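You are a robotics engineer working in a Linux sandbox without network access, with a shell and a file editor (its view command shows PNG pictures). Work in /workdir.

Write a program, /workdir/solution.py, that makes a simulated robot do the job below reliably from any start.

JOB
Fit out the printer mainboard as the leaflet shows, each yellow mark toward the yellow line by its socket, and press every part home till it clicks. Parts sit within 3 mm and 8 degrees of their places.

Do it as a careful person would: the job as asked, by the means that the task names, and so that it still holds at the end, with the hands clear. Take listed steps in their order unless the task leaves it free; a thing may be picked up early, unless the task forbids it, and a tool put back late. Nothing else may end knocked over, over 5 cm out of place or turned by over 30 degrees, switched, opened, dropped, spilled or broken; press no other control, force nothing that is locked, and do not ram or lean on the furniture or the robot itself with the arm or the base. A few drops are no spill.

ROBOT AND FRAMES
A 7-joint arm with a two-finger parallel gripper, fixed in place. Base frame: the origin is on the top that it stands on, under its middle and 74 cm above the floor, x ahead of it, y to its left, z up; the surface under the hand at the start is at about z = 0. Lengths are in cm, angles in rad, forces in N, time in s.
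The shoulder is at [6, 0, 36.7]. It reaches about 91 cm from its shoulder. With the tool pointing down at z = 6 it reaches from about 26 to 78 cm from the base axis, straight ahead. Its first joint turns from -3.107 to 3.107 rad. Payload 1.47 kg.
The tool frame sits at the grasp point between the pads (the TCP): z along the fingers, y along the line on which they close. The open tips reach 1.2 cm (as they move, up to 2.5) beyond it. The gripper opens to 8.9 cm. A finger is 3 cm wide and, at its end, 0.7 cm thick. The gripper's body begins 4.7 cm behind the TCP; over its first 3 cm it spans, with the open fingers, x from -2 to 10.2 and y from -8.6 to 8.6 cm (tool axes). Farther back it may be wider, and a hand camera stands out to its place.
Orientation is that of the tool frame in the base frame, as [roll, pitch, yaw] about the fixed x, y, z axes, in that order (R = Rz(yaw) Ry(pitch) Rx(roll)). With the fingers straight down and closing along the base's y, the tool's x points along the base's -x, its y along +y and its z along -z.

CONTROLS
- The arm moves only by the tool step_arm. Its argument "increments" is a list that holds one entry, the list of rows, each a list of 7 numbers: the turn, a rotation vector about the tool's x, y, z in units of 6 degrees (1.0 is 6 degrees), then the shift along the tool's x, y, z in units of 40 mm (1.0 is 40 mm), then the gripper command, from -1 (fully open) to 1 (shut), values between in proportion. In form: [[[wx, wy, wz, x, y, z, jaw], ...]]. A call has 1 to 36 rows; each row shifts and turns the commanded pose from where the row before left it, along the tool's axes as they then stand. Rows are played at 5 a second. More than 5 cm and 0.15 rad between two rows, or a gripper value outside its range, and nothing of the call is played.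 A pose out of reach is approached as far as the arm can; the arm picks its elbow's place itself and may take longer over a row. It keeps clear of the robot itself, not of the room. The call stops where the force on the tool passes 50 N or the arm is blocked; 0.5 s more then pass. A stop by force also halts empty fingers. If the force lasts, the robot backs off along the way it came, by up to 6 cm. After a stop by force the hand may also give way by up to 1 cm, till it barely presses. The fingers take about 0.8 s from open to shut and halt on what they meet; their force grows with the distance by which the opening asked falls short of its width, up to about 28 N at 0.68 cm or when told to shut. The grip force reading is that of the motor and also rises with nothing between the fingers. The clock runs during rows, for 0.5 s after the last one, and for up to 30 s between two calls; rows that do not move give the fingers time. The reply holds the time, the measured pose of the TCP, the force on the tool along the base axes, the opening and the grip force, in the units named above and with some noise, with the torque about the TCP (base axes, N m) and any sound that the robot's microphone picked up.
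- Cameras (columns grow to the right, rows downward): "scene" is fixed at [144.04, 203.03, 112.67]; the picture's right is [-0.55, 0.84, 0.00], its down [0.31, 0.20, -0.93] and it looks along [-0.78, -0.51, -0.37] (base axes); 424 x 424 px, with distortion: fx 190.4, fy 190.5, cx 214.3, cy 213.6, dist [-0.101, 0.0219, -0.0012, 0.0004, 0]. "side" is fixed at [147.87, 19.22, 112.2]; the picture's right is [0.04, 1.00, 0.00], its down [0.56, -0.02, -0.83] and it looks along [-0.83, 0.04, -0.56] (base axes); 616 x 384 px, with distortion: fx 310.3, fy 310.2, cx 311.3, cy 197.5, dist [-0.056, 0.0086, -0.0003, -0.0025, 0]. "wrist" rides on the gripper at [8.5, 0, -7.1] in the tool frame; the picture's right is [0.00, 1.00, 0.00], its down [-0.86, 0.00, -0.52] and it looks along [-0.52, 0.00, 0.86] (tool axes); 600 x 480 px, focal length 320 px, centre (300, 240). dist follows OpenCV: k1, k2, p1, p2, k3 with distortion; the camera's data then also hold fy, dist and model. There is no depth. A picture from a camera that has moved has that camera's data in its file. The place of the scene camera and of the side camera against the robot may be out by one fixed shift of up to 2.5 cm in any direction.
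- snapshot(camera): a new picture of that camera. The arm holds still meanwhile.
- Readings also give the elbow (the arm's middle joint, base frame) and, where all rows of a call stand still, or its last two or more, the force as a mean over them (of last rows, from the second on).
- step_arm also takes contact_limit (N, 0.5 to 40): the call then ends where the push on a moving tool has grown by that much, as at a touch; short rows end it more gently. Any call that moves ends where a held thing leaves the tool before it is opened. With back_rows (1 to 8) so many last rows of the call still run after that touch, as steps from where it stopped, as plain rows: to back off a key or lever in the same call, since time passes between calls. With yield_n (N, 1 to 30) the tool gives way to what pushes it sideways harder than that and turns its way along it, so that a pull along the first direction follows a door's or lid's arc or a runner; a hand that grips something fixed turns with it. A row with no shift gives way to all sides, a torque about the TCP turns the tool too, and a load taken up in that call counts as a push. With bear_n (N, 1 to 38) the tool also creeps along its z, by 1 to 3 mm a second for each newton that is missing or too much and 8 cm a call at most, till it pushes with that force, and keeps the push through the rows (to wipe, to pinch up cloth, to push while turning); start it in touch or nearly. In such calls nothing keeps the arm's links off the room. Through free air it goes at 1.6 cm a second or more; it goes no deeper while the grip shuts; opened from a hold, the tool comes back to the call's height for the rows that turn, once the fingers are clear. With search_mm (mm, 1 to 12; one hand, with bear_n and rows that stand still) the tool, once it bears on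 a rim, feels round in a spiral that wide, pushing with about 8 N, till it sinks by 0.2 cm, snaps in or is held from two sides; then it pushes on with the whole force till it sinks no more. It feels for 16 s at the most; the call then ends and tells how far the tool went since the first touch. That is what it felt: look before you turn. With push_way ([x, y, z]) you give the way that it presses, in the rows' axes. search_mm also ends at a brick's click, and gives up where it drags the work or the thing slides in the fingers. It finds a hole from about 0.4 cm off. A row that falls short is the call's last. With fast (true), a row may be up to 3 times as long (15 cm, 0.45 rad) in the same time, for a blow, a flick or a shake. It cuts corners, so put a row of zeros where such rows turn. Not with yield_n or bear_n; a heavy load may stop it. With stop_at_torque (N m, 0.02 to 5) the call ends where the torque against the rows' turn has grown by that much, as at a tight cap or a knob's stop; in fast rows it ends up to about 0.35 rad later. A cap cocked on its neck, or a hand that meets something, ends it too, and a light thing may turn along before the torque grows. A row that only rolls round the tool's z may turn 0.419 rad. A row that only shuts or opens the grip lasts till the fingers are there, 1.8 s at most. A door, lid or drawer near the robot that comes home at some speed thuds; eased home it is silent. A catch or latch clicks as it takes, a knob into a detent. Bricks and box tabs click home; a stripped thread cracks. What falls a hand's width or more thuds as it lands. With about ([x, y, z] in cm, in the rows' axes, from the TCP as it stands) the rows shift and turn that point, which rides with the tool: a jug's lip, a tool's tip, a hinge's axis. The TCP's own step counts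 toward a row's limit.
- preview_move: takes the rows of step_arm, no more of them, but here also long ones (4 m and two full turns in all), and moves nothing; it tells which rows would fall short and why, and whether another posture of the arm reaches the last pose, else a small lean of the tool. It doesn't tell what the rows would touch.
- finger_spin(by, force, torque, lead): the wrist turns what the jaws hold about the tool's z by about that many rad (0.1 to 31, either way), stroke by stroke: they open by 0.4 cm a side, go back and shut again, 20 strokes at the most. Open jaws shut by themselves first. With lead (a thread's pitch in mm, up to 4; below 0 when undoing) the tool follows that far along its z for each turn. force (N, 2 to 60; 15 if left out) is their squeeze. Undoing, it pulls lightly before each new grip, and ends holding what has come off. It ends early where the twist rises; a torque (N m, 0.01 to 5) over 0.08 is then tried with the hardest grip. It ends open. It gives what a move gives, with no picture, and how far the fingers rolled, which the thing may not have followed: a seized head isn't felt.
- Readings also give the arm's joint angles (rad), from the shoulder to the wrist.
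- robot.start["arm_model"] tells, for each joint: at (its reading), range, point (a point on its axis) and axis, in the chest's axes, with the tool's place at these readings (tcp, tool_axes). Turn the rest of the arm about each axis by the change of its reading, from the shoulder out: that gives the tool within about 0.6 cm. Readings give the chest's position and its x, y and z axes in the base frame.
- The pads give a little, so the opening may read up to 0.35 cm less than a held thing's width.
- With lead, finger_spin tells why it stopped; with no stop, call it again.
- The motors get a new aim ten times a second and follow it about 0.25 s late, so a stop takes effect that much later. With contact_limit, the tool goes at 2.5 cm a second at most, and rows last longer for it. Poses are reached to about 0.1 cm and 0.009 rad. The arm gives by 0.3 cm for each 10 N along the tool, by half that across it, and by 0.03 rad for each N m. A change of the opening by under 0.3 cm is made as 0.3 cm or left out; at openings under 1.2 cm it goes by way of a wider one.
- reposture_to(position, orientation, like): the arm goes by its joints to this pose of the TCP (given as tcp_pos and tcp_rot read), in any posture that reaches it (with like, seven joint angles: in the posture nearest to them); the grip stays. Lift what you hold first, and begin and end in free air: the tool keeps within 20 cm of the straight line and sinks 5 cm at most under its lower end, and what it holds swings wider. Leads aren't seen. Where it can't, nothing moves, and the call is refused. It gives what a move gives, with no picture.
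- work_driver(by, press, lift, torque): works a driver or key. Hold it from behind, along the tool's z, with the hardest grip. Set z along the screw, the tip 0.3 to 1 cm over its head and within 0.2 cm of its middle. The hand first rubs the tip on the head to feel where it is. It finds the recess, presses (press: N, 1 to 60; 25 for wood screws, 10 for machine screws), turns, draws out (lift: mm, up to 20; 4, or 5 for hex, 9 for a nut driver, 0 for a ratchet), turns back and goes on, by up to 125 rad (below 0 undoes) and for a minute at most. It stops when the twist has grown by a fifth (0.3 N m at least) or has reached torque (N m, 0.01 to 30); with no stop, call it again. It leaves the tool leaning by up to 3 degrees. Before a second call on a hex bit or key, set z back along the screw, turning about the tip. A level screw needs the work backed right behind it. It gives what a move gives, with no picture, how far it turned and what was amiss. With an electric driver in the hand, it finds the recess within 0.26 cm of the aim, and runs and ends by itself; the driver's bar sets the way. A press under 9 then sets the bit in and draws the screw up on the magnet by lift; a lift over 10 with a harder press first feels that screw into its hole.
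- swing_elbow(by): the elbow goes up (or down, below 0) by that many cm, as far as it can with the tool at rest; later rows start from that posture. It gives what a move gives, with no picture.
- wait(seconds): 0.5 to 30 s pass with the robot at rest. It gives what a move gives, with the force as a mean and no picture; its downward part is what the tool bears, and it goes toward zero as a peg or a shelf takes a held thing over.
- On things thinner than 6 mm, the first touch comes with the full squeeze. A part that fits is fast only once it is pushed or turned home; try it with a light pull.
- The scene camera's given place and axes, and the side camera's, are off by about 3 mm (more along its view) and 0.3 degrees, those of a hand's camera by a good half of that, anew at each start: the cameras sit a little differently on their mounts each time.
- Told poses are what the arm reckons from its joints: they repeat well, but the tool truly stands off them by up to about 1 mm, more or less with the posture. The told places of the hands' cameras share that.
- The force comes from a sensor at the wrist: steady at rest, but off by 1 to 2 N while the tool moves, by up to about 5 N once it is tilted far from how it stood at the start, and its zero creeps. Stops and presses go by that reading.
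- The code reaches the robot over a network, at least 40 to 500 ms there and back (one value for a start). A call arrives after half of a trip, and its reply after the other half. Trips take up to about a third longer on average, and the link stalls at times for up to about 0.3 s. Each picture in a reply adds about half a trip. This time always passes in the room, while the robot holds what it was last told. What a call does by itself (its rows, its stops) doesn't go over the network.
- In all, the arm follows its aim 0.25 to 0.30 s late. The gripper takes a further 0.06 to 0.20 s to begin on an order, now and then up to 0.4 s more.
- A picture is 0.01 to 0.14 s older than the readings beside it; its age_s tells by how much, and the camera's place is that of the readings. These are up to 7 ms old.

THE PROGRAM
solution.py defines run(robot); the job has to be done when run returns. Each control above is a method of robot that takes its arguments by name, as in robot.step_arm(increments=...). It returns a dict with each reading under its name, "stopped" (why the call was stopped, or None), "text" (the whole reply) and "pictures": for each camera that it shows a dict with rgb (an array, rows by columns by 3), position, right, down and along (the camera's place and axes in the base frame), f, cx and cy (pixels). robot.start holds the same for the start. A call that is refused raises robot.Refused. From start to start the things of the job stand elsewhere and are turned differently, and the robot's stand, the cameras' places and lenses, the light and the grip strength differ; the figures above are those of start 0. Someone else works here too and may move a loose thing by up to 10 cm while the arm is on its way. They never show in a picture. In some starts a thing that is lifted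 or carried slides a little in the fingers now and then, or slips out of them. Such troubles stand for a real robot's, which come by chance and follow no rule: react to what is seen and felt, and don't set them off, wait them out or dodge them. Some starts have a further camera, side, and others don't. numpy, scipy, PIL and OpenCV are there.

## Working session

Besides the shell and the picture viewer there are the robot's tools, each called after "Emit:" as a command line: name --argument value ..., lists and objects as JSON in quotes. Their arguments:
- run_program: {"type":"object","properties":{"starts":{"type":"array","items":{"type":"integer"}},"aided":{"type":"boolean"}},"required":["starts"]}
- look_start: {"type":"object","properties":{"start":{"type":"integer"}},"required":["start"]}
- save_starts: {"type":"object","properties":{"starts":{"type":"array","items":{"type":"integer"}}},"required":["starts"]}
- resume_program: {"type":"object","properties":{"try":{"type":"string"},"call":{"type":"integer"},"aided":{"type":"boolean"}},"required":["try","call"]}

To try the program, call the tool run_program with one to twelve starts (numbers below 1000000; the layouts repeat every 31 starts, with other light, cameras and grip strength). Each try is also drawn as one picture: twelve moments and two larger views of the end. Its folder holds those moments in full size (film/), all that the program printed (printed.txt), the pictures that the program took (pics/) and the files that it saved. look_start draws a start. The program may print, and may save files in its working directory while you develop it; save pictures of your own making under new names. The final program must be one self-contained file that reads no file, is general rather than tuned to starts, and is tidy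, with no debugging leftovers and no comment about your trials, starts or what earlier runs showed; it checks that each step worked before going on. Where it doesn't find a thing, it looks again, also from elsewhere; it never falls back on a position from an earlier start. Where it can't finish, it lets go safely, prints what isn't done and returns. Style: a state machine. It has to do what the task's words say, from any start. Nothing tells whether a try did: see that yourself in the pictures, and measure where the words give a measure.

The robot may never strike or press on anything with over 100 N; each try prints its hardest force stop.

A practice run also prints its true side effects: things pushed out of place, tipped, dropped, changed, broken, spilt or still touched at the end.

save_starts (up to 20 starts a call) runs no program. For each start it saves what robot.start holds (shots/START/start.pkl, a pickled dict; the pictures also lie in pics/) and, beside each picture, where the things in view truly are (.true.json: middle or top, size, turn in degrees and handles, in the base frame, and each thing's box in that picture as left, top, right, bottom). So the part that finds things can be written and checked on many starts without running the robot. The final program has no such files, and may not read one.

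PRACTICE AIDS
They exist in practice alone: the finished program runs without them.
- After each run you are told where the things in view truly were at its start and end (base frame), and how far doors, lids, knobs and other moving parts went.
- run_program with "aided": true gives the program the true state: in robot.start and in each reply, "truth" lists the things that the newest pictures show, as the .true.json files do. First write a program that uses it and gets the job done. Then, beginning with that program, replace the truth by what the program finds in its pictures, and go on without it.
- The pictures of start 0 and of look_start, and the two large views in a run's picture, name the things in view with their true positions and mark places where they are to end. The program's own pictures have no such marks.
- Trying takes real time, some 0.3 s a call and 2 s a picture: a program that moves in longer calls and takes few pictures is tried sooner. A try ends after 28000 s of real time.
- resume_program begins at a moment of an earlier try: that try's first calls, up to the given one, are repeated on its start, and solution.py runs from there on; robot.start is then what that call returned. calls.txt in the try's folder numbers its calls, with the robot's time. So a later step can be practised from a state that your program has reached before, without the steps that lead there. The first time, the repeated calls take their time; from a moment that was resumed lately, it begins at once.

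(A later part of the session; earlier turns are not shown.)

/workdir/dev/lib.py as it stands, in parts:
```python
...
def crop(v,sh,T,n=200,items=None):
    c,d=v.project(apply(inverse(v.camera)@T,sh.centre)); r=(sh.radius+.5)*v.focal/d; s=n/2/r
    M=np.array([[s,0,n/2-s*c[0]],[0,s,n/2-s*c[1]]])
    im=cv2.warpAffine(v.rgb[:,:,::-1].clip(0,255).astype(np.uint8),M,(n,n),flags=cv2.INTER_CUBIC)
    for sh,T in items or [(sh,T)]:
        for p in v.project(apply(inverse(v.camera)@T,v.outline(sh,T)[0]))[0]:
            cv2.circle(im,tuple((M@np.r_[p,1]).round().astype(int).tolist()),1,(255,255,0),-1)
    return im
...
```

View /workdir/runs/029_start700007/film.png

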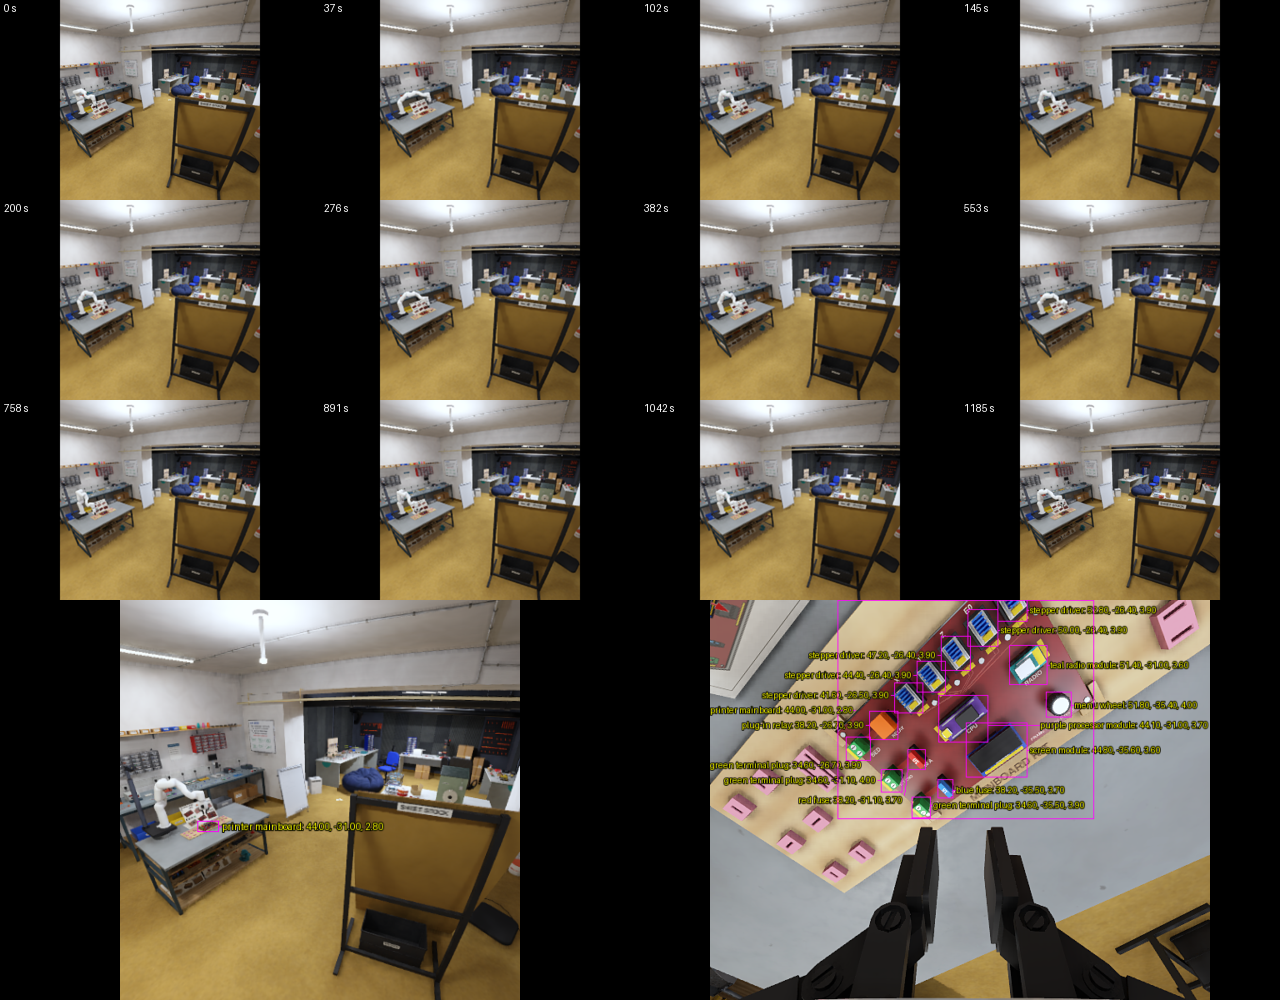

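```bash
cd /workdir && md5sum solution.py && cp solution.py /tmp/solution_029_clean.py && rm -rf /tmp/src_029 && cp -r src /tmp/src_029; grep -n -i -E "open\(|pickle|imread|imwrite|np\.load|np\.save|truth|debug|trial|start [0-9]|print\(|time\.|import " solution.py; echo ---; grep -n "#" solution.py | cut -c1-150; python3 -m pyflakes solution.py 2>&1 | head; ls runs/029_start700007/pics | tail -4
```

```text
22a1e9257d2a6b0748777942a9fa78a3  solution.py
7:from dataclasses import dataclass, field, replace
8:from functools import cached_property, lru_cache
9:from itertools import product
11:import cv2
12:import numpy as np
13:from scipy.spatial.transform import Rotation
1676:        print(f"The {self.part.kind.name} has slipped out of the fingers.")
1717:            print("The hand could not be taken clear.")
1719:        print("Not done: " + ", ".join(missing) if missing else "All parts are pressed home.")
---
19:# ---------------------------------------------------------------- geometry
85:# ---------------------------------------------------------------- what the things look like
87:# Hue and its play in degrees, then the ranges of saturation and of brightness.
105:    "mixed": (0, 180, 0.00, 1.00, 0.00, 1.30),      # fine pins and lettering, which tell nothing
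245:    paints: str             # the paints by which it is spotted
246:    sockets: list           # x and y on the kit
247:    foam: tuple             # length and width of the foam pad that it comes in
248:    crown: tuple            # where to press on it
249:    turns: int = 1          # in how many ways round it fits
250:    rights: tuple = (0, 22, 70)     # tilts, in degrees, from which it comes to stand on a flat top
251:    lies: tuple = (180,)            # tilts at which it can be laid down on the way to that
253:    stroke: float = 0.6     # how far it sinks from the socket's mouth till it is home
254:    two_faced: bool = False     # whether only its paints tell which way round it is
257:# In the leaflet's order.
302:    housings = {  # paint, length and width; the yellow line's offset, length and width
323:# The mainboard lies with some play between corner blocks on the tray, whose foot is lost in its shadow.
330:# The leaflet leans back behind the tray; its frame lies in the middle of its foot. It is found by
331:# its lower row of pictures, and counts as a sheet on which anything may be printed.
358:# ---------------------------------------------------------------- seeing
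463:        # The table does not account for what is much brighter than the table around it.
632:    edges: float            # share of the edges that were found
633:    colours: float          # share of the area whose colours match
634:    gain: float             # area that only this thing explains
721:    # A blocky part looks much the same when it is turned over about its body.
740:# ---------------------------------------------------------------- the arm
775:        self.limits[1, 0] = -0.7            # keeps the elbow from leaning back to the robot's mast
826:        self.clicked = self.popped = False      # whether a part was heard going home, or coming out
904:        # The tips of wide fingers come forward as they shut, so these first feel for the thing.
912:# ---------------------------------------------------------------- planning a grasp
950:# A finger's outside: across it, out from its pad and back from its tip. Then the hand behind it.
969:# The tool's attitudes in a part's frame: closing along one of its axes, leaning about that axis.
1012:    what: str               # "socket", "foam" or "flat"
1020:    spin: np.ndarray        # which of its like-looking turns the part is taken to have
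1021:    grasp: np.ndarray       # the tool in the part's frame
1023:    gaps: tuple             # how much wider the fingers open to take it and to let it go
1024:    fall: float             # how far over the goal it has to be let go
1026:    rough: bool = False     # whether the part may turn as the fingers shut
1068:                # The fingers are also tried shut too far, so that they pinch nothing else.
1159:# ---------------------------------------------------------------- the job
1165:    seat: np.ndarray                                # its socket in the mainboard's frame
1167:    place: np.ndarray = None                        # where it was last seen, or left
1168:    foams: list = field(default_factory=list)       # pads that it can be stood in
1176:    TRAVEL_HEIGHT = 13.0    # of the TCP
1177:    PICKS = 14              # per part
1178:    SOFT, LIGHT, FIRM = 2.5, 17.0, 36.0     # pushes
1179:    # Where a part is tried, one after another, across and along the line on which the fingers close.
1190:        self.held = None                    # the part's pose in the tool frame
1191:        self.unloaded = np.zeros(3)         # the force reading just before the part was taken
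1194:        self.shunned = []                   # tool poses that did not serve
1195:        self.misses = []                    # where the present part seemed to be, but could not be taken
1211:    # ------------------------------------------------------------ what is known
1216:        # Till the leaflet has been seen, all the space behind the tray counts as taken by it.
1262:    # ------------------------------------------------------------ moving and looking
1272:            # A held part may swing round in the fingers.
1339:                    # One of its ends may have come to rest on the tray's corner stops.
1404:            # The arm flexes outward under load, so its aim has to move inward.
1424:    # ------------------------------------------------------------ states
1466:        # The arm's told pose errs with its posture, so the views are made to agree on where the tray is.
1506:                # What has deceived thrice gets its turn only after all other places.
1554:            # Fingers that bear on something could wedge it as they shut.
1562:                # A part that sticks in its socket is only set straight: lifting it might lift the board.
1594:        # Turn the way round that keeps the last joint within its range.
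1670:        # A part that bears the full force all the way down has clicked before.
python3.13: No module named pyflakes
826_wrist.json
826_wrist.png
829_wrist.json
829_wrist.png
```

Emit:
run_program --starts '[700010,700012,700013,700015,700017,700019,700021,700023,700025,700027,700029,700031]'

```text
start 700010: the program ran to its end; ended at 723 s after 463 calls; force stops 0; side effects: none; picture: runs/030_start700010/film.png
truly, at the start (base frame, cm): stepper driver middle [25.0, -37.5, 2.9], turned -180.0 degrees; stepper driver middle [19.2, -37.5, 2.9], turned -180.0 degrees; stepper driver middle [13.4, -37.5, 2.9], turned -90.0 degrees; stepper driver middle [19.2, -30.5, 2.9], turned 90.0 degrees; stepper driver middle [13.4, -30.5, 2.9], turned -180.0 degrees; plug-in relay middle [62.8, -37.5, 3.0], turned -180.0 degrees; red fuse middle [62.8, -23.5, 2.8], turned -180.0 degrees; blue fuse middle [62.8, -30.5, 2.8], turned -90.0 degrees; purple processor module middle [57.0, -34.4, 2.7], turned -90.0 degrees; teal radio module middle [25.0, -30.5, 2.6], turned -180.0 degrees; green terminal plug middle [68.6, -37.5, 3.0], turned -180.0 degrees; green terminal plug middle [68.6, -30.5, 3.0], turned -90.0 degrees; green terminal plug middle [68.6, -23.4, 3.0], turned -180.0 degrees; screen module middle [22.0, -23.5, 2.6], turned -180.0 degrees; menu wheel middle [9.0, -27.4, 0.8], turned -23.0 degrees
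truly, at the end (base frame, cm): stepper driver middle [43.4, -33.6, 3.9], turned -180.0 degrees; stepper driver middle [40.6, -33.6, 3.9], turned -180.0 degrees; stepper driver middle [37.8, -33.6, 3.9], turned -180.0 degrees; stepper driver middle [32.2, -33.6, 3.9], turned 180.0 degrees; stepper driver middle [35.0, -33.6, 3.9], turned -180.0 degrees; plug-in relay middle [46.8, -33.4, 3.9], turned 180.0 degrees; red fuse middle [46.8, -29.0, 3.7], turned -180.0 degrees; blue fuse middle [46.8, -24.6, 3.7], turned 180.0 degrees; purple processor module middle [40.9, -29.0, 3.8], turned -180.0 degrees; teal radio module middle [33.6, -29.0, 3.6], turned 180.0 degrees; green terminal plug middle [50.4, -29.0, 3.9], turned -180.0 degrees; green terminal plug middle [50.4, -24.7, 4.0], turned -180.0 degrees; green terminal plug middle [50.4, -33.5, 4.0], turned -180.0 degrees; screen module middle [40.2, -24.4, 3.6], turned 180.0 degrees; menu wheel middle [33.2, -24.6, 4.0], turned 152.0 degrees; printer mainboard middle [41.0, -29.0, 2.8], turned 180.0 degrees
truly, parts that move: brown mailer front wall turns from 90 (shut) to 0 (open) degrees: 0 at the start, 0 to 0 on the way, 0 at the end
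All parts are pressed home.

start 700012: the program ran to its end; ended at 960 s after 646 calls; force stops 0; side effects: none; picture: runs/030_start700012/film.png
truly, at the start (base frame, cm): stepper driver middle [30.0, -37.5, 2.9], turned -180.0 degrees; stepper driver middle [24.2, -37.5, 2.9], turned -180.0 degrees; stepper driver middle [18.4, -37.5, 2.9], turned -90.0 degrees; stepper driver middle [24.2, -30.5, 2.9], turned 90.0 degrees; stepper driver middle [18.4, -30.5, 2.9], turned -180.0 degrees; plug-in relay middle [67.8, -37.5, 3.0], turned -180.0 degrees; red fuse middle [67.8, -23.5, 2.8], turned -180.0 degrees; blue fuse middle [67.8, -30.5, 2.8], turned -90.0 degrees; purple processor module middle [62.0, -34.4, 2.7], turned -90.0 degrees; teal radio module middle [30.0, -30.5, 2.6], turned -180.0 degrees; green terminal plug middle [73.6, -37.5, 3.0], turned -180.0 degrees; green terminal plug middle [73.6, -30.5, 3.0], turned -90.0 degrees; green terminal plug middle [73.6, -23.4, 3.0], turned -180.0 degrees; screen module middle [27.0, -23.5, 2.6], turned -180.0 degrees; printer mainboard middle [46.0, -29.0, 2.8], turned -180.0 degrees; mainboard kit board middle [46.0, -30.5, 1.3], turned -180.0 degrees
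truly, at the end (base frame, cm): stepper driver middle [37.2, -33.6, 3.9], turned 180.0 degrees; stepper driver middle [45.6, -33.6, 3.9], turned 180.0 degrees; stepper driver middle [42.8, -33.6, 3.9], turned 180.0 degrees; stepper driver middle [40.0, -33.6, 3.9], turned 180.0 degrees; stepper driver middle [48.4, -33.7, 3.9], turned -180.0 degrees; plug-in relay middle [51.8, -33.5, 3.9], turned 180.0 degrees; red fuse middle [51.8, -29.1, 3.7], turned 180.0 degrees; blue fuse middle [51.9, -24.7, 3.8], turned 180.0 degrees; purple processor module middle [45.9, -29.1, 3.7], turned 180.0 degrees; teal radio module middle [38.6, -29.0, 3.6], turned 180.0 degrees; green terminal plug middle [55.4, -24.7, 3.9], turned -180.0 degrees; green terminal plug middle [55.4, -29.1, 3.9], turned 180.0 degrees; green terminal plug middle [55.4, -33.5, 3.9], turned 180.0 degrees; screen module middle [45.2, -24.4, 3.6], turned 180.0 degrees; menu wheel middle [38.3, -24.6, 4.0], turned -34.0 degrees; printer mainboard middle [46.0, -29.1, 2.8], turned 180.0 degrees
truly, parts that move: brown mailer left wall top turns from 90 (shut) to 0 (open) degrees: 0 at the start, 0 to 0 on the way, 0 at the end; brown mailer left inner wall turns from 90 (shut) to 0 (open) degrees: 0 at the start, 0 to 0 on the way, 0 at the end
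All parts are pressed home.

start 700013: the program ran to its end; ended at 753 s after 459 calls; force stops 0; side effects: none; picture: runs/030_start700013/film.png
truly, at the start (base frame, cm): plug-in relay middle [67.8, -37.5, 3.0], turned -180.0 degrees; red fuse middle [67.8, -23.5, 2.8], turned -180.0 degrees; blue fuse middle [67.8, -30.5, 2.8], turned -90.0 degrees; purple processor module middle [62.0, -34.4, 2.7], turned -90.0 degrees; green terminal plug middle [73.6, -37.5, 3.0], turned -180.0 degrees; green terminal plug middle [73.6, -23.4, 3.0], turned -180.0 degrees; screen module middle [27.0, -23.5, 2.6], turned -180.0 degrees; printer mainboard middle [46.0, -29.0, 2.8], turned -180.0 degrees; mainboard kit board middle [46.0, -30.5, 1.3], turned -180.0 degrees
truly, at the end (base frame, cm): stepper driver middle [37.2, -33.6, 3.9], turned 180.0 degrees; stepper driver middle [42.8, -33.6, 3.9], turned 180.0 degrees; stepper driver middle [40.0, -33.6, 3.9], turned -180.0 degrees; stepper driver middle [48.4, -33.6, 3.9], turned -180.0 degrees; stepper driver middle [45.6, -33.6, 3.9], turned -180.0 degrees; plug-in relay middle [51.8, -33.5, 3.9], turned -180.0 degrees; red fuse middle [51.8, -29.0, 3.7], turned -180.0 degrees; blue fuse middle [51.8, -24.7, 3.7], turned 180.0 degrees; purple processor module middle [45.9, -29.0, 3.7], turned 180.0 degrees; teal radio module middle [38.6, -29.0, 3.6], turned 180.0 degrees; green terminal plug middle [55.4, -29.1, 4.0], turned 180.0 degrees; green terminal plug middle [55.4, -24.7, 3.9], turned 180.0 degrees; green terminal plug middle [55.4, -33.5, 3.9], turned -180.0 degrees; screen module middle [45.2, -24.4, 3.6], turned -180.0 degrees; menu wheel middle [38.2, -24.6, 4.0],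 turned -180.0 degrees; printer mainboard middle [46.0, -29.0, 2.8], turned 180.0 degrees
truly, parts that move: brown mailer left lid wing turns from 90 (shut) to 0 (open) degrees: 0 at the start, 0 to 0 on the way, 0 at the end; brown mailer left back ear turns from 90 (shut) to 0 (open) degrees: 0 at the start, 0 to 0 on the way, 0 at the end; brown mailer left outer wall turns from 90 (shut) to 0 (open) degrees: -0 at the start, -0 to -0 on the way, -0 at the end; brown mailer left inner wall turns from 90 (shut) to 0 (open) degrees: 0 at the start, 0 to 0 on the way, 0 at the end
All parts are pressed home.

start 700015: the program ran to its end; ended at 646 s after 457 calls; force stops 0; side effects: none; picture: runs/030_start700015/film.png
truly, at the start (base frame, cm): stepper driver middle [25.0, -37.5, 2.9], turned -180.0 degrees; plug-in relay middle [62.8, -37.5, 3.0], turned -180.0 degrees; red fuse middle [62.8, -23.5, 2.8], turned -180.0 degrees; blue fuse middle [62.8, -30.5, 2.8], turned -90.0 degrees; purple processor module middle [57.0, -34.4, 2.7], turned -90.0 degrees; teal radio module middle [25.0, -30.5, 2.6], turned -180.0 degrees; green terminal plug middle [68.6, -30.5, 3.0], turned -90.0 degrees; green terminal plug middle [68.6, -23.4, 3.0], turned -180.0 degrees; screen module middle [22.0, -23.5, 2.6], turned -180.0 degrees; menu wheel middle [20.6, -16.3, 0.8], turned -176.0 degrees; printer mainboard middle [41.0, -29.0, 2.8], turned -180.0 degrees; mainboard kit board middle [41.0, -30.5, 1.3], turned -180.0 degrees; mainboard leaflet middle [31.5, -55.1, 13.3], turned 179.0 degrees
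truly, at the end (base frame, cm): stepper driver middle [40.6, -33.6, 3.9], turned 180.0 degrees; stepper driver middle [43.4, -33.6, 3.9], turned -180.0 degrees; stepper driver middle [35.0, -33.6, 3.9], turned -180.0 degrees; stepper driver middle [32.2, -33.6, 3.9], turned -180.0 degrees; stepper driver middle [37.8, -33.6, 3.9], turned 180.0 degrees; plug-in relay middle [46.8, -33.4, 3.9], turned -180.0 degrees; red fuse middle [46.9, -29.0, 3.7], turned 180.0 degrees; blue fuse middle [46.9, -24.6, 3.7], turned 180.0 degrees; purple processor module middle [40.9, -29.0, 3.7], turned 180.0 degrees; teal radio module middle [33.7, -29.0, 3.6], turned 180.0 degrees; green terminal plug middle [50.5, -29.0, 3.9], turned 180.0 degrees; green terminal plug middle [50.5, -24.7, 3.9], turned 180.0 degrees; green terminal plug middle [50.4, -33.5, 3.9], turned 180.0 degrees; screen module middle [40.3, -24.4, 3.6], turned 180.0 degrees; menu wheel middle [33.3, -24.6, 4.0], turned 39.0 degrees; printer mainboard middle [41.1, -29.0, 2.8], turned 180.0 degrees
truly, parts that move: brown mailer front wall turns from 90 (shut) to 0 (open) degrees: 0 at the start, 0 to 0 on the way, 0 at the end; brown mailer left outer wall turns from 90 (shut) to 0 (open) degrees: -0 at the start, -0 to -0 on the way, -0 at the end
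All parts are pressed home.

start 700017: the program ran to its end; ended at 673 s after 489 calls; force stops 0; side effects: none; picture: runs/030_start700017/film.png
truly, at the start (base frame, cm): stepper driver middle [60.0, -22.5, 2.9], turned 0.0 degrees; stepper driver middle [65.8, -22.5, 2.9], turned 0.0 degrees; stepper driver middle [71.6, -22.5, 2.9], turned 90.0 degrees; stepper driver middle [65.8, -29.5, 2.9], turned -90.0 degrees; stepper driver middle [71.6, -29.5, 2.9], turned 0.0 degrees; plug-in relay middle [22.2, -22.5, 3.0], turned 0.0 degrees; purple processor module middle [28.0, -25.5, 2.7], turned 90.0 degrees; teal radio module middle [60.0, -29.5, 2.6], turned 0.0 degrees; green terminal plug middle [16.4, -22.5, 3.0], turned 0.0 degrees; green terminal plug middle [16.4, -29.5, 3.0], turned 90.0 degrees; green terminal plug middle [16.4, -36.5, 3.0], turned 0.0 degrees; screen module middle [63.0, -36.5, 2.6], turned 0.0 degrees; mainboard leaflet middle [46.9, -4.7, 13.3], turned 2.0 degrees; mainboard kit board middle [44.0, -29.5, 1.3], turned 0.0 degrees; printer mainboard middle [44.0, -31.0, 2.8], turned 0.0 degrees
truly, at the end (base frame, cm): stepper driver middle [41.6, -26.4, 3.9], turned 0.0 degrees; stepper driver middle [44.4, -26.4, 3.9], turned 0.0 degrees; stepper driver middle [47.2, -26.4, 3.9], turned 0.0 degrees; stepper driver middle [50.0, -26.4, 3.9], turned 0.0 degrees; stepper driver middle [52.8, -26.4, 3.9], turned 0.0 degrees; plug-in relay middle [38.2, -26.7, 3.9], turned 0.0 degrees; red fuse middle [38.2, -31.1, 3.7], turned 0.0 degrees; blue fuse middle [38.2, -35.5, 3.7], turned 0.0 degrees; purple processor module middle [44.1, -31.0, 3.7], turned 0.0 degrees; teal radio module middle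 [51.4, -31.0, 3.6], turned 0.0 degrees; green terminal plug middle [34.6, -26.6, 3.9], turned 0.0 degrees; green terminal plug middle [34.6, -31.1, 3.9], turned 0.0 degrees; green terminal plug middle [34.6, -35.5, 3.9], turned 0.0 degrees; screen module middle [44.8, -35.6, 3.6], turned 0.0 degrees; menu wheel middle [51.8, -35.4, 4.0], turned 43.0 degrees; printer mainboard middle [44.0, -31.0, 2.8], turned 0.0 degrees
All parts are pressed home.

start 700019: the program ran to its end; ended at 775 s after 547 calls; force stops 0; side effects: none; picture: runs/030_start700019/film.png
truly, at the start (base frame, cm): plug-in relay middle [62.8, -32.5, 3.0], turned -180.0 degrees; red fuse middle [62.8, -18.5, 2.8], turned -180.0 degrees; blue fuse middle [62.8, -25.5, 2.8], turned -90.0 degrees; purple processor module middle [57.0, -29.4, 2.7], turned -90.0 degrees; green terminal plug middle [68.6, -32.5, 3.0], turned -180.0 degrees; green terminal plug middle [68.6, -25.5, 3.0], turned -90.0 degrees; green terminal plug middle [68.6, -18.4, 3.0], turned -180.0 degrees; screen module middle [22.0, -18.5, 2.6], turned -180.0 degrees; printer mainboard middle [41.0, -24.0, 2.8], turned -180.0 degrees; mainboard kit board middle [41.0, -25.5, 1.3], turned -180.0 degrees; mainboard leaflet middle [46.6, -49.5, 13.3], turned -179.0 degrees
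truly, at the end (base frame, cm): stepper driver middle [35.0, -28.6, 3.9], turned 180.0 degrees; stepper driver middle [40.6, -28.6, 3.9], turned 180.0 degrees; stepper driver middle [32.2, -28.6, 3.9], turned 179.0 degrees; stepper driver middle [43.4, -28.6, 3.9], turned 180.0 degrees; stepper driver middle [37.8, -28.6, 3.9], turned 180.0 degrees; plug-in relay middle [46.8, -28.4, 3.9], turned 180.0 degrees; red fuse middle [46.8, -24.1, 3.7], turned 180.0 degrees; blue fuse middle [46.8, -19.7, 3.7], turned 180.0 degrees; purple processor module middle [40.9, -24.0, 3.7], turned 179.0 degrees; teal radio module middle [33.6, -24.0, 3.6], turned 180.0 degrees; green terminal plug middle [50.4, -24.1, 3.9], turned 180.0 degrees; green terminal plug middle [50.4, -19.7, 3.9], turned 180.0 degrees; green terminal plug middle [50.4, -28.5, 3.9], turned 180.0 degrees; screen module middle [40.3, -19.4, 3.6], turned 180.0 degrees; menu wheel middle [33.2, -19.6, 4.0], turned -75.0 degrees; printer mainboard middle [41.0, -24.0, 2.8], turned 180.0 degrees
truly, parts that move: brown mailer left outer wall turns from 90 (shut) to 0 (open) degrees: -0 at the start, -0 to -0 on the way, -0 at the end; brown mailer left inner wall turns from 90 (shut) to 0 (open) degrees: 0 at the start, 0 to 0 on the way, 0 at the end
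All parts are pressed home.

start 700021: the program ran to its end; ended at 811 s after 552 calls; force stops 0; side effects: none; picture: runs/030_start700021/film.png
truly, at the start (base frame, cm): stepper driver middle [71.6, -22.5, 2.9], turned 90.0 degrees; stepper driver middle [65.8, -29.5, 2.9], turned -90.0 degrees; stepper driver middle [71.6, -29.5, 2.9], turned 0.0 degrees; plug-in relay middle [22.2, -22.5, 3.0], turned 0.0 degrees; red fuse middle [22.2, -36.5, 2.8], turned 0.0 degrees; blue fuse middle [22.2, -29.5, 2.8], turned 90.0 degrees; purple processor module middle [28.0, -25.6, 2.7], turned 90.0 degrees; teal radio module middle [60.0, -29.5, 2.6], turned 0.0 degrees; green terminal plug middle [16.4, -22.5, 3.0], turned 0.0 degrees; green terminal plug middle [16.4, -29.5, 3.0], turned 90.0 degrees; green terminal plug middle [16.4, -36.5, 3.0], turned 0.0 degrees; screen module middle [63.0, -36.5, 2.6], turned 0.0 degrees; menu wheel middle [60.7, -41.8, 0.8], turned -119.0 degrees
truly, at the end (base frame, cm): stepper driver middle [44.4, -26.5, 3.9], turned 0.0 degrees; stepper driver middle [41.6, -26.5, 3.9], turned 0.0 degrees; stepper driver middle [47.2, -26.5, 3.9], turned 0.0 degrees; stepper driver middle [50.0, -26.4, 3.9], turned 0.0 degrees; stepper driver middle [52.8, -26.4, 3.9], turned 0.0 degrees; plug-in relay middle [38.2, -26.7, 3.9], turned 0.0 degrees; red fuse middle [38.2, -31.1, 3.7], turned 0.0 degrees; blue fuse middle [38.2, -35.5, 3.7], turned 0.0 degrees; purple processor module middle [44.2, -31.1, 3.7], turned 0.0 degrees; teal radio module middle [51.4, -31.0, 3.6], turned 0.0 degrees; green terminal plug middle [34.6, -26.7, 3.9], turned 0.0 degrees; green terminal plug middle [34.6, -31.1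, 3.9], turned 0.0 degrees; green terminal plug middle [34.6, -35.5, 3.9], turned 0.0 degrees; screen module middle [44.8, -35.7, 3.6], turned 0.0 degrees; menu wheel middle [51.8, -35.4, 4.0], turned -29.0 degrees; printer mainboard middle [44.0, -31.1, 2.8], turned 0.0 degrees
truly, parts that move: brown mailer back wall turns from 90 (shut) to 0 (open) degrees: -0 at the start, -0 to -0 on the way, -0 at the end; brown mailer lid turns from 90 (shut) to 0 (open) degrees: -0 at the start, -0 to -0 on the way, -0 at the end; brown mailer front wall turns from 90 (shut) to 0 (open) degrees: 0 at the start, 0 to 0 on the way, 0 at the end
The stepper driver has slipped out of the fingers.
All parts are pressed home.

start 700023: the program ran to its end; ended at 925 s after 572 calls; force stops 0; side effects: none; picture: runs/030_start700023/film.png
truly, at the start (base frame, cm): red fuse middle [41.5, -10.1, 2.8], turned 45.0 degrees; blue fuse middle [36.6, -5.1, 2.8], turned 135.0 degrees; purple processor module middle [37.9, 1.7, 2.7], turned 135.0 degrees; green terminal plug middle [37.4, -14.2, 3.0], turned 45.0 degrees; screen module middle [70.3, 18.8, 2.6], turned 45.0 degrees; menu wheel middle [75.9, 17.1, 0.8], turned -15.0 degrees; printer mainboard middle [53.0, 9.2, 2.8], turned 45.0 degrees; mainboard kit board middle [52.0, 10.3, 1.3], turned 45.0 degrees
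truly, at the end (base frame, cm): stepper driver middle [50.1, 12.8, 3.9], turned 45.0 degrees; stepper driver middle [48.1, 10.8, 3.9], turned 45.0 degrees; stepper driver middle [52.1, 14.7, 3.9], turned 45.0 degrees; stepper driver middle [54.1, 16.7, 3.9], turned 45.0 degrees; stepper driver middle [56.1, 18.7, 3.9], turned 45.0 degrees; plug-in relay middle [45.9, 8.2, 3.9], turned 45.0 degrees; red fuse middle [48.9, 5.1, 3.7], turned 45.0 degrees; blue fuse middle [52.0, 2.0, 3.7], turned 45.0 degrees; purple processor module middle [53.2, 9.3, 3.7], turned 45.0 degrees; teal radio module middle [58.3, 14.5, 3.6], turned 45.0 degrees; green terminal plug middle [43.3, 5.7, 3.9], turned 45.0 degrees; green terminal plug middle [46.4, 2.6, 3.9], turned 45.0 degrees; green terminal plug middle [49.5, -0.5, 3.9], turned 45.0 degrees; screen module middle [56.9, 6.5, 3.6], turned 45.0 degrees; menu wheel middle [61.7, 11.6, 4.0], turned 76.0 degrees; printer mainboard middle [53.1, 9.2, 2.8], turned 45.0 degrees
truly, parts that move: brown mailer right outer wall turns from 90 (shut) to 0 (open) degrees: -0 at the start, -0 to -0 on the way, -0 at the end; brown mailer front wall turns from 90 (shut) to 0 (open) degrees: 0 at the start, 0 to 0 on the way, 0 at the end
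The screen module has slipped out of the fingers.
The terminal plug has slipped out of the fingers.
All parts are pressed home.

start 700025: the program ran to its end; ended at 744 s after 488 calls; force stops 0; side effects: none; picture: runs/030_start700025/film.png
truly, at the start (base frame, cm): plug-in relay middle [67.8, -37.5, 3.0], turned -180.0 degrees; red fuse middle [67.8, -23.5, 2.8], turned -180.0 degrees; blue fuse middle [67.8, -30.5, 2.8], turned -90.0 degrees; purple processor module middle [62.0, -34.4, 2.7], turned -90.0 degrees; green terminal plug middle [73.6, -37.5, 3.0], turned -180.0 degrees; green terminal plug middle [73.6, -30.5, 3.0], turned -90.0 degrees; green terminal plug middle [73.6, -23.4, 3.0], turned -180.0 degrees; printer mainboard middle [46.0, -29.0, 2.8], turned -180.0 degrees; mainboard kit board middle [46.0, -30.5, 1.3], turned -180.0 degrees
truly, at the end (base frame, cm): stepper driver middle [40.1, -33.4, 3.9], turned -180.0 degrees; stepper driver middle [42.9, -33.4, 3.9], turned -180.0 degrees; stepper driver middle [37.3, -33.4, 3.9], turned 180.0 degrees; stepper driver middle [48.5, -33.4, 3.9], turned 180.0 degrees; stepper driver middle [45.7, -33.4, 3.9], turned -180.0 degrees; plug-in relay middle [51.9, -33.3, 3.9], turned 180.0 degrees; red fuse middle [51.9, -28.9, 3.7], turned 180.0 degrees; blue fuse middle [51.9, -24.4, 3.7], turned -180.0 degrees; purple processor module middle [46.0, -28.8, 3.7], turned 180.0 degrees; teal radio module middle [38.7, -28.8, 3.6], turned 180.0 degrees; green terminal plug middle [55.5, -28.9, 3.9], turned 180.0 degrees; green terminal plug middle [55.5, -24.5, 3.9], turned -180.0 degrees; green terminal plug middle [55.5, -33.3, 3.9], turned -180.0 degrees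; screen module middle [45.4, -24.2, 3.6], turned 180.0 degrees; menu wheel middle [38.3, -24.4, 4.0], turned -43.0 degrees; printer mainboard middle [46.1, -28.8, 2.8], turned 180.0 degrees
truly, parts that move: brown mailer right inner wall turns from 90 (shut) to 0 (open) degrees: 0 at the start, 0 to 0 on the way, 0 at the end; brown mailer right outer wall turns from 90 (shut) to 0 (open) degrees: -0 at the start, -0 to -0 on the way, -0 at the end; brown mailer front wall turns from 90 (shut) to 0 (open) degrees: 0 at the start, 0 to 0 on the way, 0 at the end; brown mailer left outer wall turns from 90 (shut) to 0 (open) degrees: -0 at the start, -0 to -0 on the way, -0 at the end; brown mailer left front ear turns from 90 (shut) to 0 (open) degrees: -0 at the start, -0 to -0 on the way, -0 at the end; brown mailer left inner wall turns from 90 (shut) to 0 (open) degrees: 0 at the start, 0 to 0 on the way, 0 at the end
The stepper driver has slipped out of the fingers.
All parts are pressed home.

start 700027: the program ran to its end; ended at 742 s after 447 calls; force stops 0; side effects: none; picture: runs/030_start700027/film.png
truly, at the start (base frame, cm): plug-in relay middle [62.8, -32.5, 3.0], turned -180.0 degrees; red fuse middle [62.8, -18.5, 2.8], turned -180.0 degrees; blue fuse middle [62.8, -25.5, 2.8], turned -90.0 degrees; purple processor module middle [57.0, -29.4, 2.7], turned -90.0 degrees; green terminal plug middle [68.6, -32.5, 3.0], turned -180.0 degrees; green terminal plug middle [68.6, -18.4, 3.0], turned -180.0 degrees; printer mainboard middle [41.0, -24.0, 2.8], turned -180.0 degrees; mainboard kit board middle [41.0, -25.5, 1.3], turned -180.0 degrees
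truly, at the end (base frame, cm): stepper driver middle [35.0, -28.6, 3.9], turned 180.0 degrees; stepper driver middle [37.8, -28.6, 3.9], turned 180.0 degrees; stepper driver middle [32.2, -28.6, 3.9], turned -180.0 degrees; stepper driver middle [40.6, -28.6, 3.9], turned 180.0 degrees; stepper driver middle [43.4, -28.6, 3.9], turned -180.0 degrees; plug-in relay middle [46.8, -28.4, 3.9], turned -180.0 degrees; red fuse middle [46.8, -24.0, 3.7], turned -180.0 degrees; blue fuse middle [46.8, -19.6, 3.7], turned -180.0 degrees; purple processor module middle [40.8, -24.0, 3.7], turned -180.0 degrees; teal radio module middle [33.6, -24.0, 3.6], turned 180.0 degrees; green terminal plug middle [50.4, -24.0, 3.9], turned 180.0 degrees; green terminal plug middle [50.4, -19.7, 3.9], turned 180.0 degrees; green terminal plug middle [50.4, -28.4, 3.9], turned -180.0 degrees; screen module middle [40.2, -19.4, 3.6], turned 180.0 degrees; menu wheel middle [33.2, -19.6, 4.0], turned -77.0 degrees; printer mainboard middle [41.0, -24.0, 2.8], turned 180.0 degrees
All parts are pressed home.

start 700029: the program ran to its end; ended at 646 s after 458 calls; force stops 0; side effects: none; picture: runs/030_start700029/film.png
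truly, at the start (base frame, cm): stepper driver middle [58.3, 26.5, 2.9], turned 45.0 degrees; stepper driver middle [62.4, 30.6, 2.9], turned 45.0 degrees; stepper driver middle [66.5, 34.7, 2.9], turned 135.0 degrees; stepper driver middle [67.4, 25.7, 2.9], turned -45.0 degrees; stepper driver middle [71.5, 29.8, 2.9], turned 45.0 degrees; purple processor module middle [37.9, 1.7, 2.7], turned 135.0 degrees; teal radio module middle [63.3, 21.6, 2.6], turned 45.0 degrees; screen module middle [70.3, 18.8, 2.6], turned 45.0 degrees; mainboard leaflet middle [33.7, 26.9, 13.3], turned 43.0 degrees; printer mainboard middle [53.0, 9.2, 2.8], turned 45.0 degrees; mainboard kit board middle [52.0, 10.3, 1.3], turned 45.0 degrees
truly, at the end (base frame, cm): stepper driver middle [50.1, 12.7, 3.9], turned 45.0 degrees; stepper driver middle [48.1, 10.7, 3.9], turned 45.0 degrees; stepper driver middle [52.1, 14.7, 3.9], turned 45.0 degrees; stepper driver middle [54.1, 16.7, 3.9], turned 45.0 degrees; stepper driver middle [56.0, 18.7, 3.9], turned 45.0 degrees; plug-in relay middle [45.9, 8.2, 3.9], turned 45.0 degrees; red fuse middle [49.0, 5.1, 3.7], turned 45.0 degrees; blue fuse middle [52.1, 2.0, 3.7], turned 45.0 degrees; purple processor module middle [53.2, 9.3, 3.7], turned 45.0 degrees; teal radio module middle [58.3, 14.4, 3.6], turned 45.0 degrees; green terminal plug middle [43.3, 5.6, 3.9], turned 45.0 degrees; green terminal plug middle [46.4, 2.5, 3.9], turned 45.0 degrees; green terminal plug middle [49.6, -0.6, 3.9], turned 45.0 degrees; screen module middle [56.9, 6.5, 3.6], turned 45.0 degrees; menu wheel middle [61.7, 11.6, 4.0], turned -133.0 degrees; printer mainboard middle [53.1, 9.2, 2.8], turned 45.0 degrees
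truly, parts that move: brown mailer front wall turns from 90 (shut) to 0 (open) degrees: 0 at the start, 0 to 0 on the way, 0 at the end
All parts are pressed home.

start 700031: the program ran to its end; ended at 653 s after 445 calls; force stops 0; side effects: none; picture: runs/030_start700031/film.png
truly, at the start (base frame, cm): plug-in relay middle [67.8, -27.5, 3.0], turned -180.0 degrees; red fuse middle [67.8, -13.5, 2.8], turned -180.0 degrees; blue fuse middle [67.8, -20.5, 2.8], turned -90.0 degrees; purple processor module middle [62.0, -24.4, 2.7], turned -90.0 degrees; green terminal plug middle [73.6, -27.5, 3.0], turned -180.0 degrees; green terminal plug middle [73.6, -20.5, 3.0], turned -90.0 degrees; green terminal plug middle [73.6, -13.4, 3.0], turned -180.0 degrees; menu wheel middle [30.9, -6.1, 0.8], turned -4.0 degrees; printer mainboard middle [46.0, -19.0, 2.8], turned -180.0 degrees; mainboard kit board middle [46.0, -20.5, 1.3], turned -180.0 degrees; mainboard leaflet middle [45.6, -45.1, 13.3], turned -175.0 degrees
truly, at the end (base frame, cm): stepper driver middle [42.8, -23.6, 3.9], turned 180.0 degrees; stepper driver middle [37.2, -23.6, 3.9], turned -180.0 degrees; stepper driver middle [48.4, -23.6, 3.9], turned 180.0 degrees; stepper driver middle [40.0, -23.6, 3.9], turned 180.0 degrees; stepper driver middle [45.6, -23.6, 3.9], turned 180.0 degrees; plug-in relay middle [51.8, -23.5, 3.9], turned 180.0 degrees; red fuse middle [51.8, -19.0, 3.7], turned -180.0 degrees; blue fuse middle [51.8, -14.6, 3.7], turned -180.0 degrees; purple processor module middle [45.9, -19.0, 3.7], turned 180.0 degrees; teal radio module middle [38.6, -19.0, 3.6], turned 180.0 degrees; green terminal plug middle [55.4, -19.1,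 3.9], turned -180.0 degrees; green terminal plug middle [55.4, -14.7, 3.9], turned -180.0 degrees; green terminal plug middle [55.4, -23.4, 3.9], turned 180.0 degrees; screen module middle [45.2, -14.4, 3.6], turned 180.0 degrees; menu wheel middle [38.2, -14.6, 4.0], turned -170.0 degrees; printer mainboard middle [46.0, -19.0, 2.8], turned 180.0 degrees
truly, parts that move: brown mailer right front ear turns from 90 (shut) to 0 (open) degrees: -0 at the start, -0 to -0 on the way, -0 at the end; brown mailer front wall turns from 90 (shut) to 0 (open) degrees: 0 at the start, 0 to 0 on the way, 0 at the end; brown mailer left front ear turns from 90 (shut) to 0 (open) degrees: -0 at the start, -0 to -0 on the way, -0 at the end
All parts are pressed home.
```

```bash
cd /workdir && md5sum solution.py && ls runs/030_start700012 && sed -n 60,66p runs/030_start700012/calls.txt | cut -c1-260; for r in runs/029_* runs/030_*; do echo "$r calls $(wc -l < $r/calls.txt) pics $(ls $r/pics/*wrist.png | wc -l) slips $(grep -c slipped $r/printed.txt) thud $(grep -ci thud $r/calls.txt)"; done
```

```text
22a1e9257d2a6b0748777942a9fa78a3  solution.py
calls.txt
film
film.png
pics
printed.txt
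solution.py
60 122.6 s step_arm
61 123.4 s step_arm
62 124.5 s step_arm
63 126.1 s step_arm
64 130.6 s reposture_to
65 132.0 s step_arm
66 133.1 s wait
runs/029_start12906 calls 458 pics 48 slips 0 thud 0
runs/029_start33333 calls 514 pics 56 slips 0 thud 0
runs/029_start555555 calls 444 pics 48 slips 0 thud 0
runs/029_start700001 calls 579 pics 66 slips 2 thud 0
runs/029_start700002 calls 452 pics 48 slips 0 thud 0
runs/029_start700003 calls 483 pics 53 slips 0 thud 0
runs/029_start700004 calls 450 pics 49 slips 0 thud 0
runs/029_start700005 calls 478 pics 53 slips 0 thud 0
runs/029_start700006 calls 525 pics 55 slips 0 thud 0
runs/029_start700007 calls 772 pics 91 slips 2 thud 0
runs/029_start700008 calls 441 pics 47 slips 0 thud 0
runs/029_start700009 calls 453 pics 48 slips 0 thud 0
runs/030_start700010 calls 463 pics 49 slips 0 thud 0
runs/030_start700012 calls 646 pics 86 slips 0 thud 0
runs/030_start700013 calls 459 pics 47 slips 0 thud 0
runs/030_start700015 calls 457 pics 48 slips 0 thud 0
runs/030_start700017 calls 488 pics 52 slips 0 thud 0
runs/030_start700019 calls 547 pics 61 slips 0 thud 0
runs/030_start700021 calls 551 pics 61 slips 1 thud 0
runs/030_start700023 calls 571 pics 67 slips 2 thud 0
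runs/030_start700025 calls 488 pics 53 slips 1 thud 0
runs/030_start700027 calls 447 pics 48 slips 0 thud 0
runs/030_start700029 calls 458 pics 48 slips 0 thud 0
runs/030_start700031 calls 445 pics 48 slips 0 thud 0
```

```bash
cd /workdir && python3 - <<'E'
import glob
from PIL import Image, ImageDraw
for s in ('030_start700012',):
    fs=sorted(glob.glob(f'runs/{s}/pics/*wrist.png'))[11:]
    n=len(fs); W,H,C=190,152,10
    im=Image.new('RGB',(W*C,H*((n+C-1)//C)))
    for i,f in enumerate(fs):
        t=Image.open(f).convert('RGB').crop((100,80,500,400)).resize((W,H)); ImageDraw.Draw(t).text((2,2),f.split('/')[-1][:3],fill=(255,255,0)); im.paste(t,(W*(i%C),H*(i//C)))
    im.save(f'/tmp/sheet_{s}.png'); print(n)
E
```

```text
75
```

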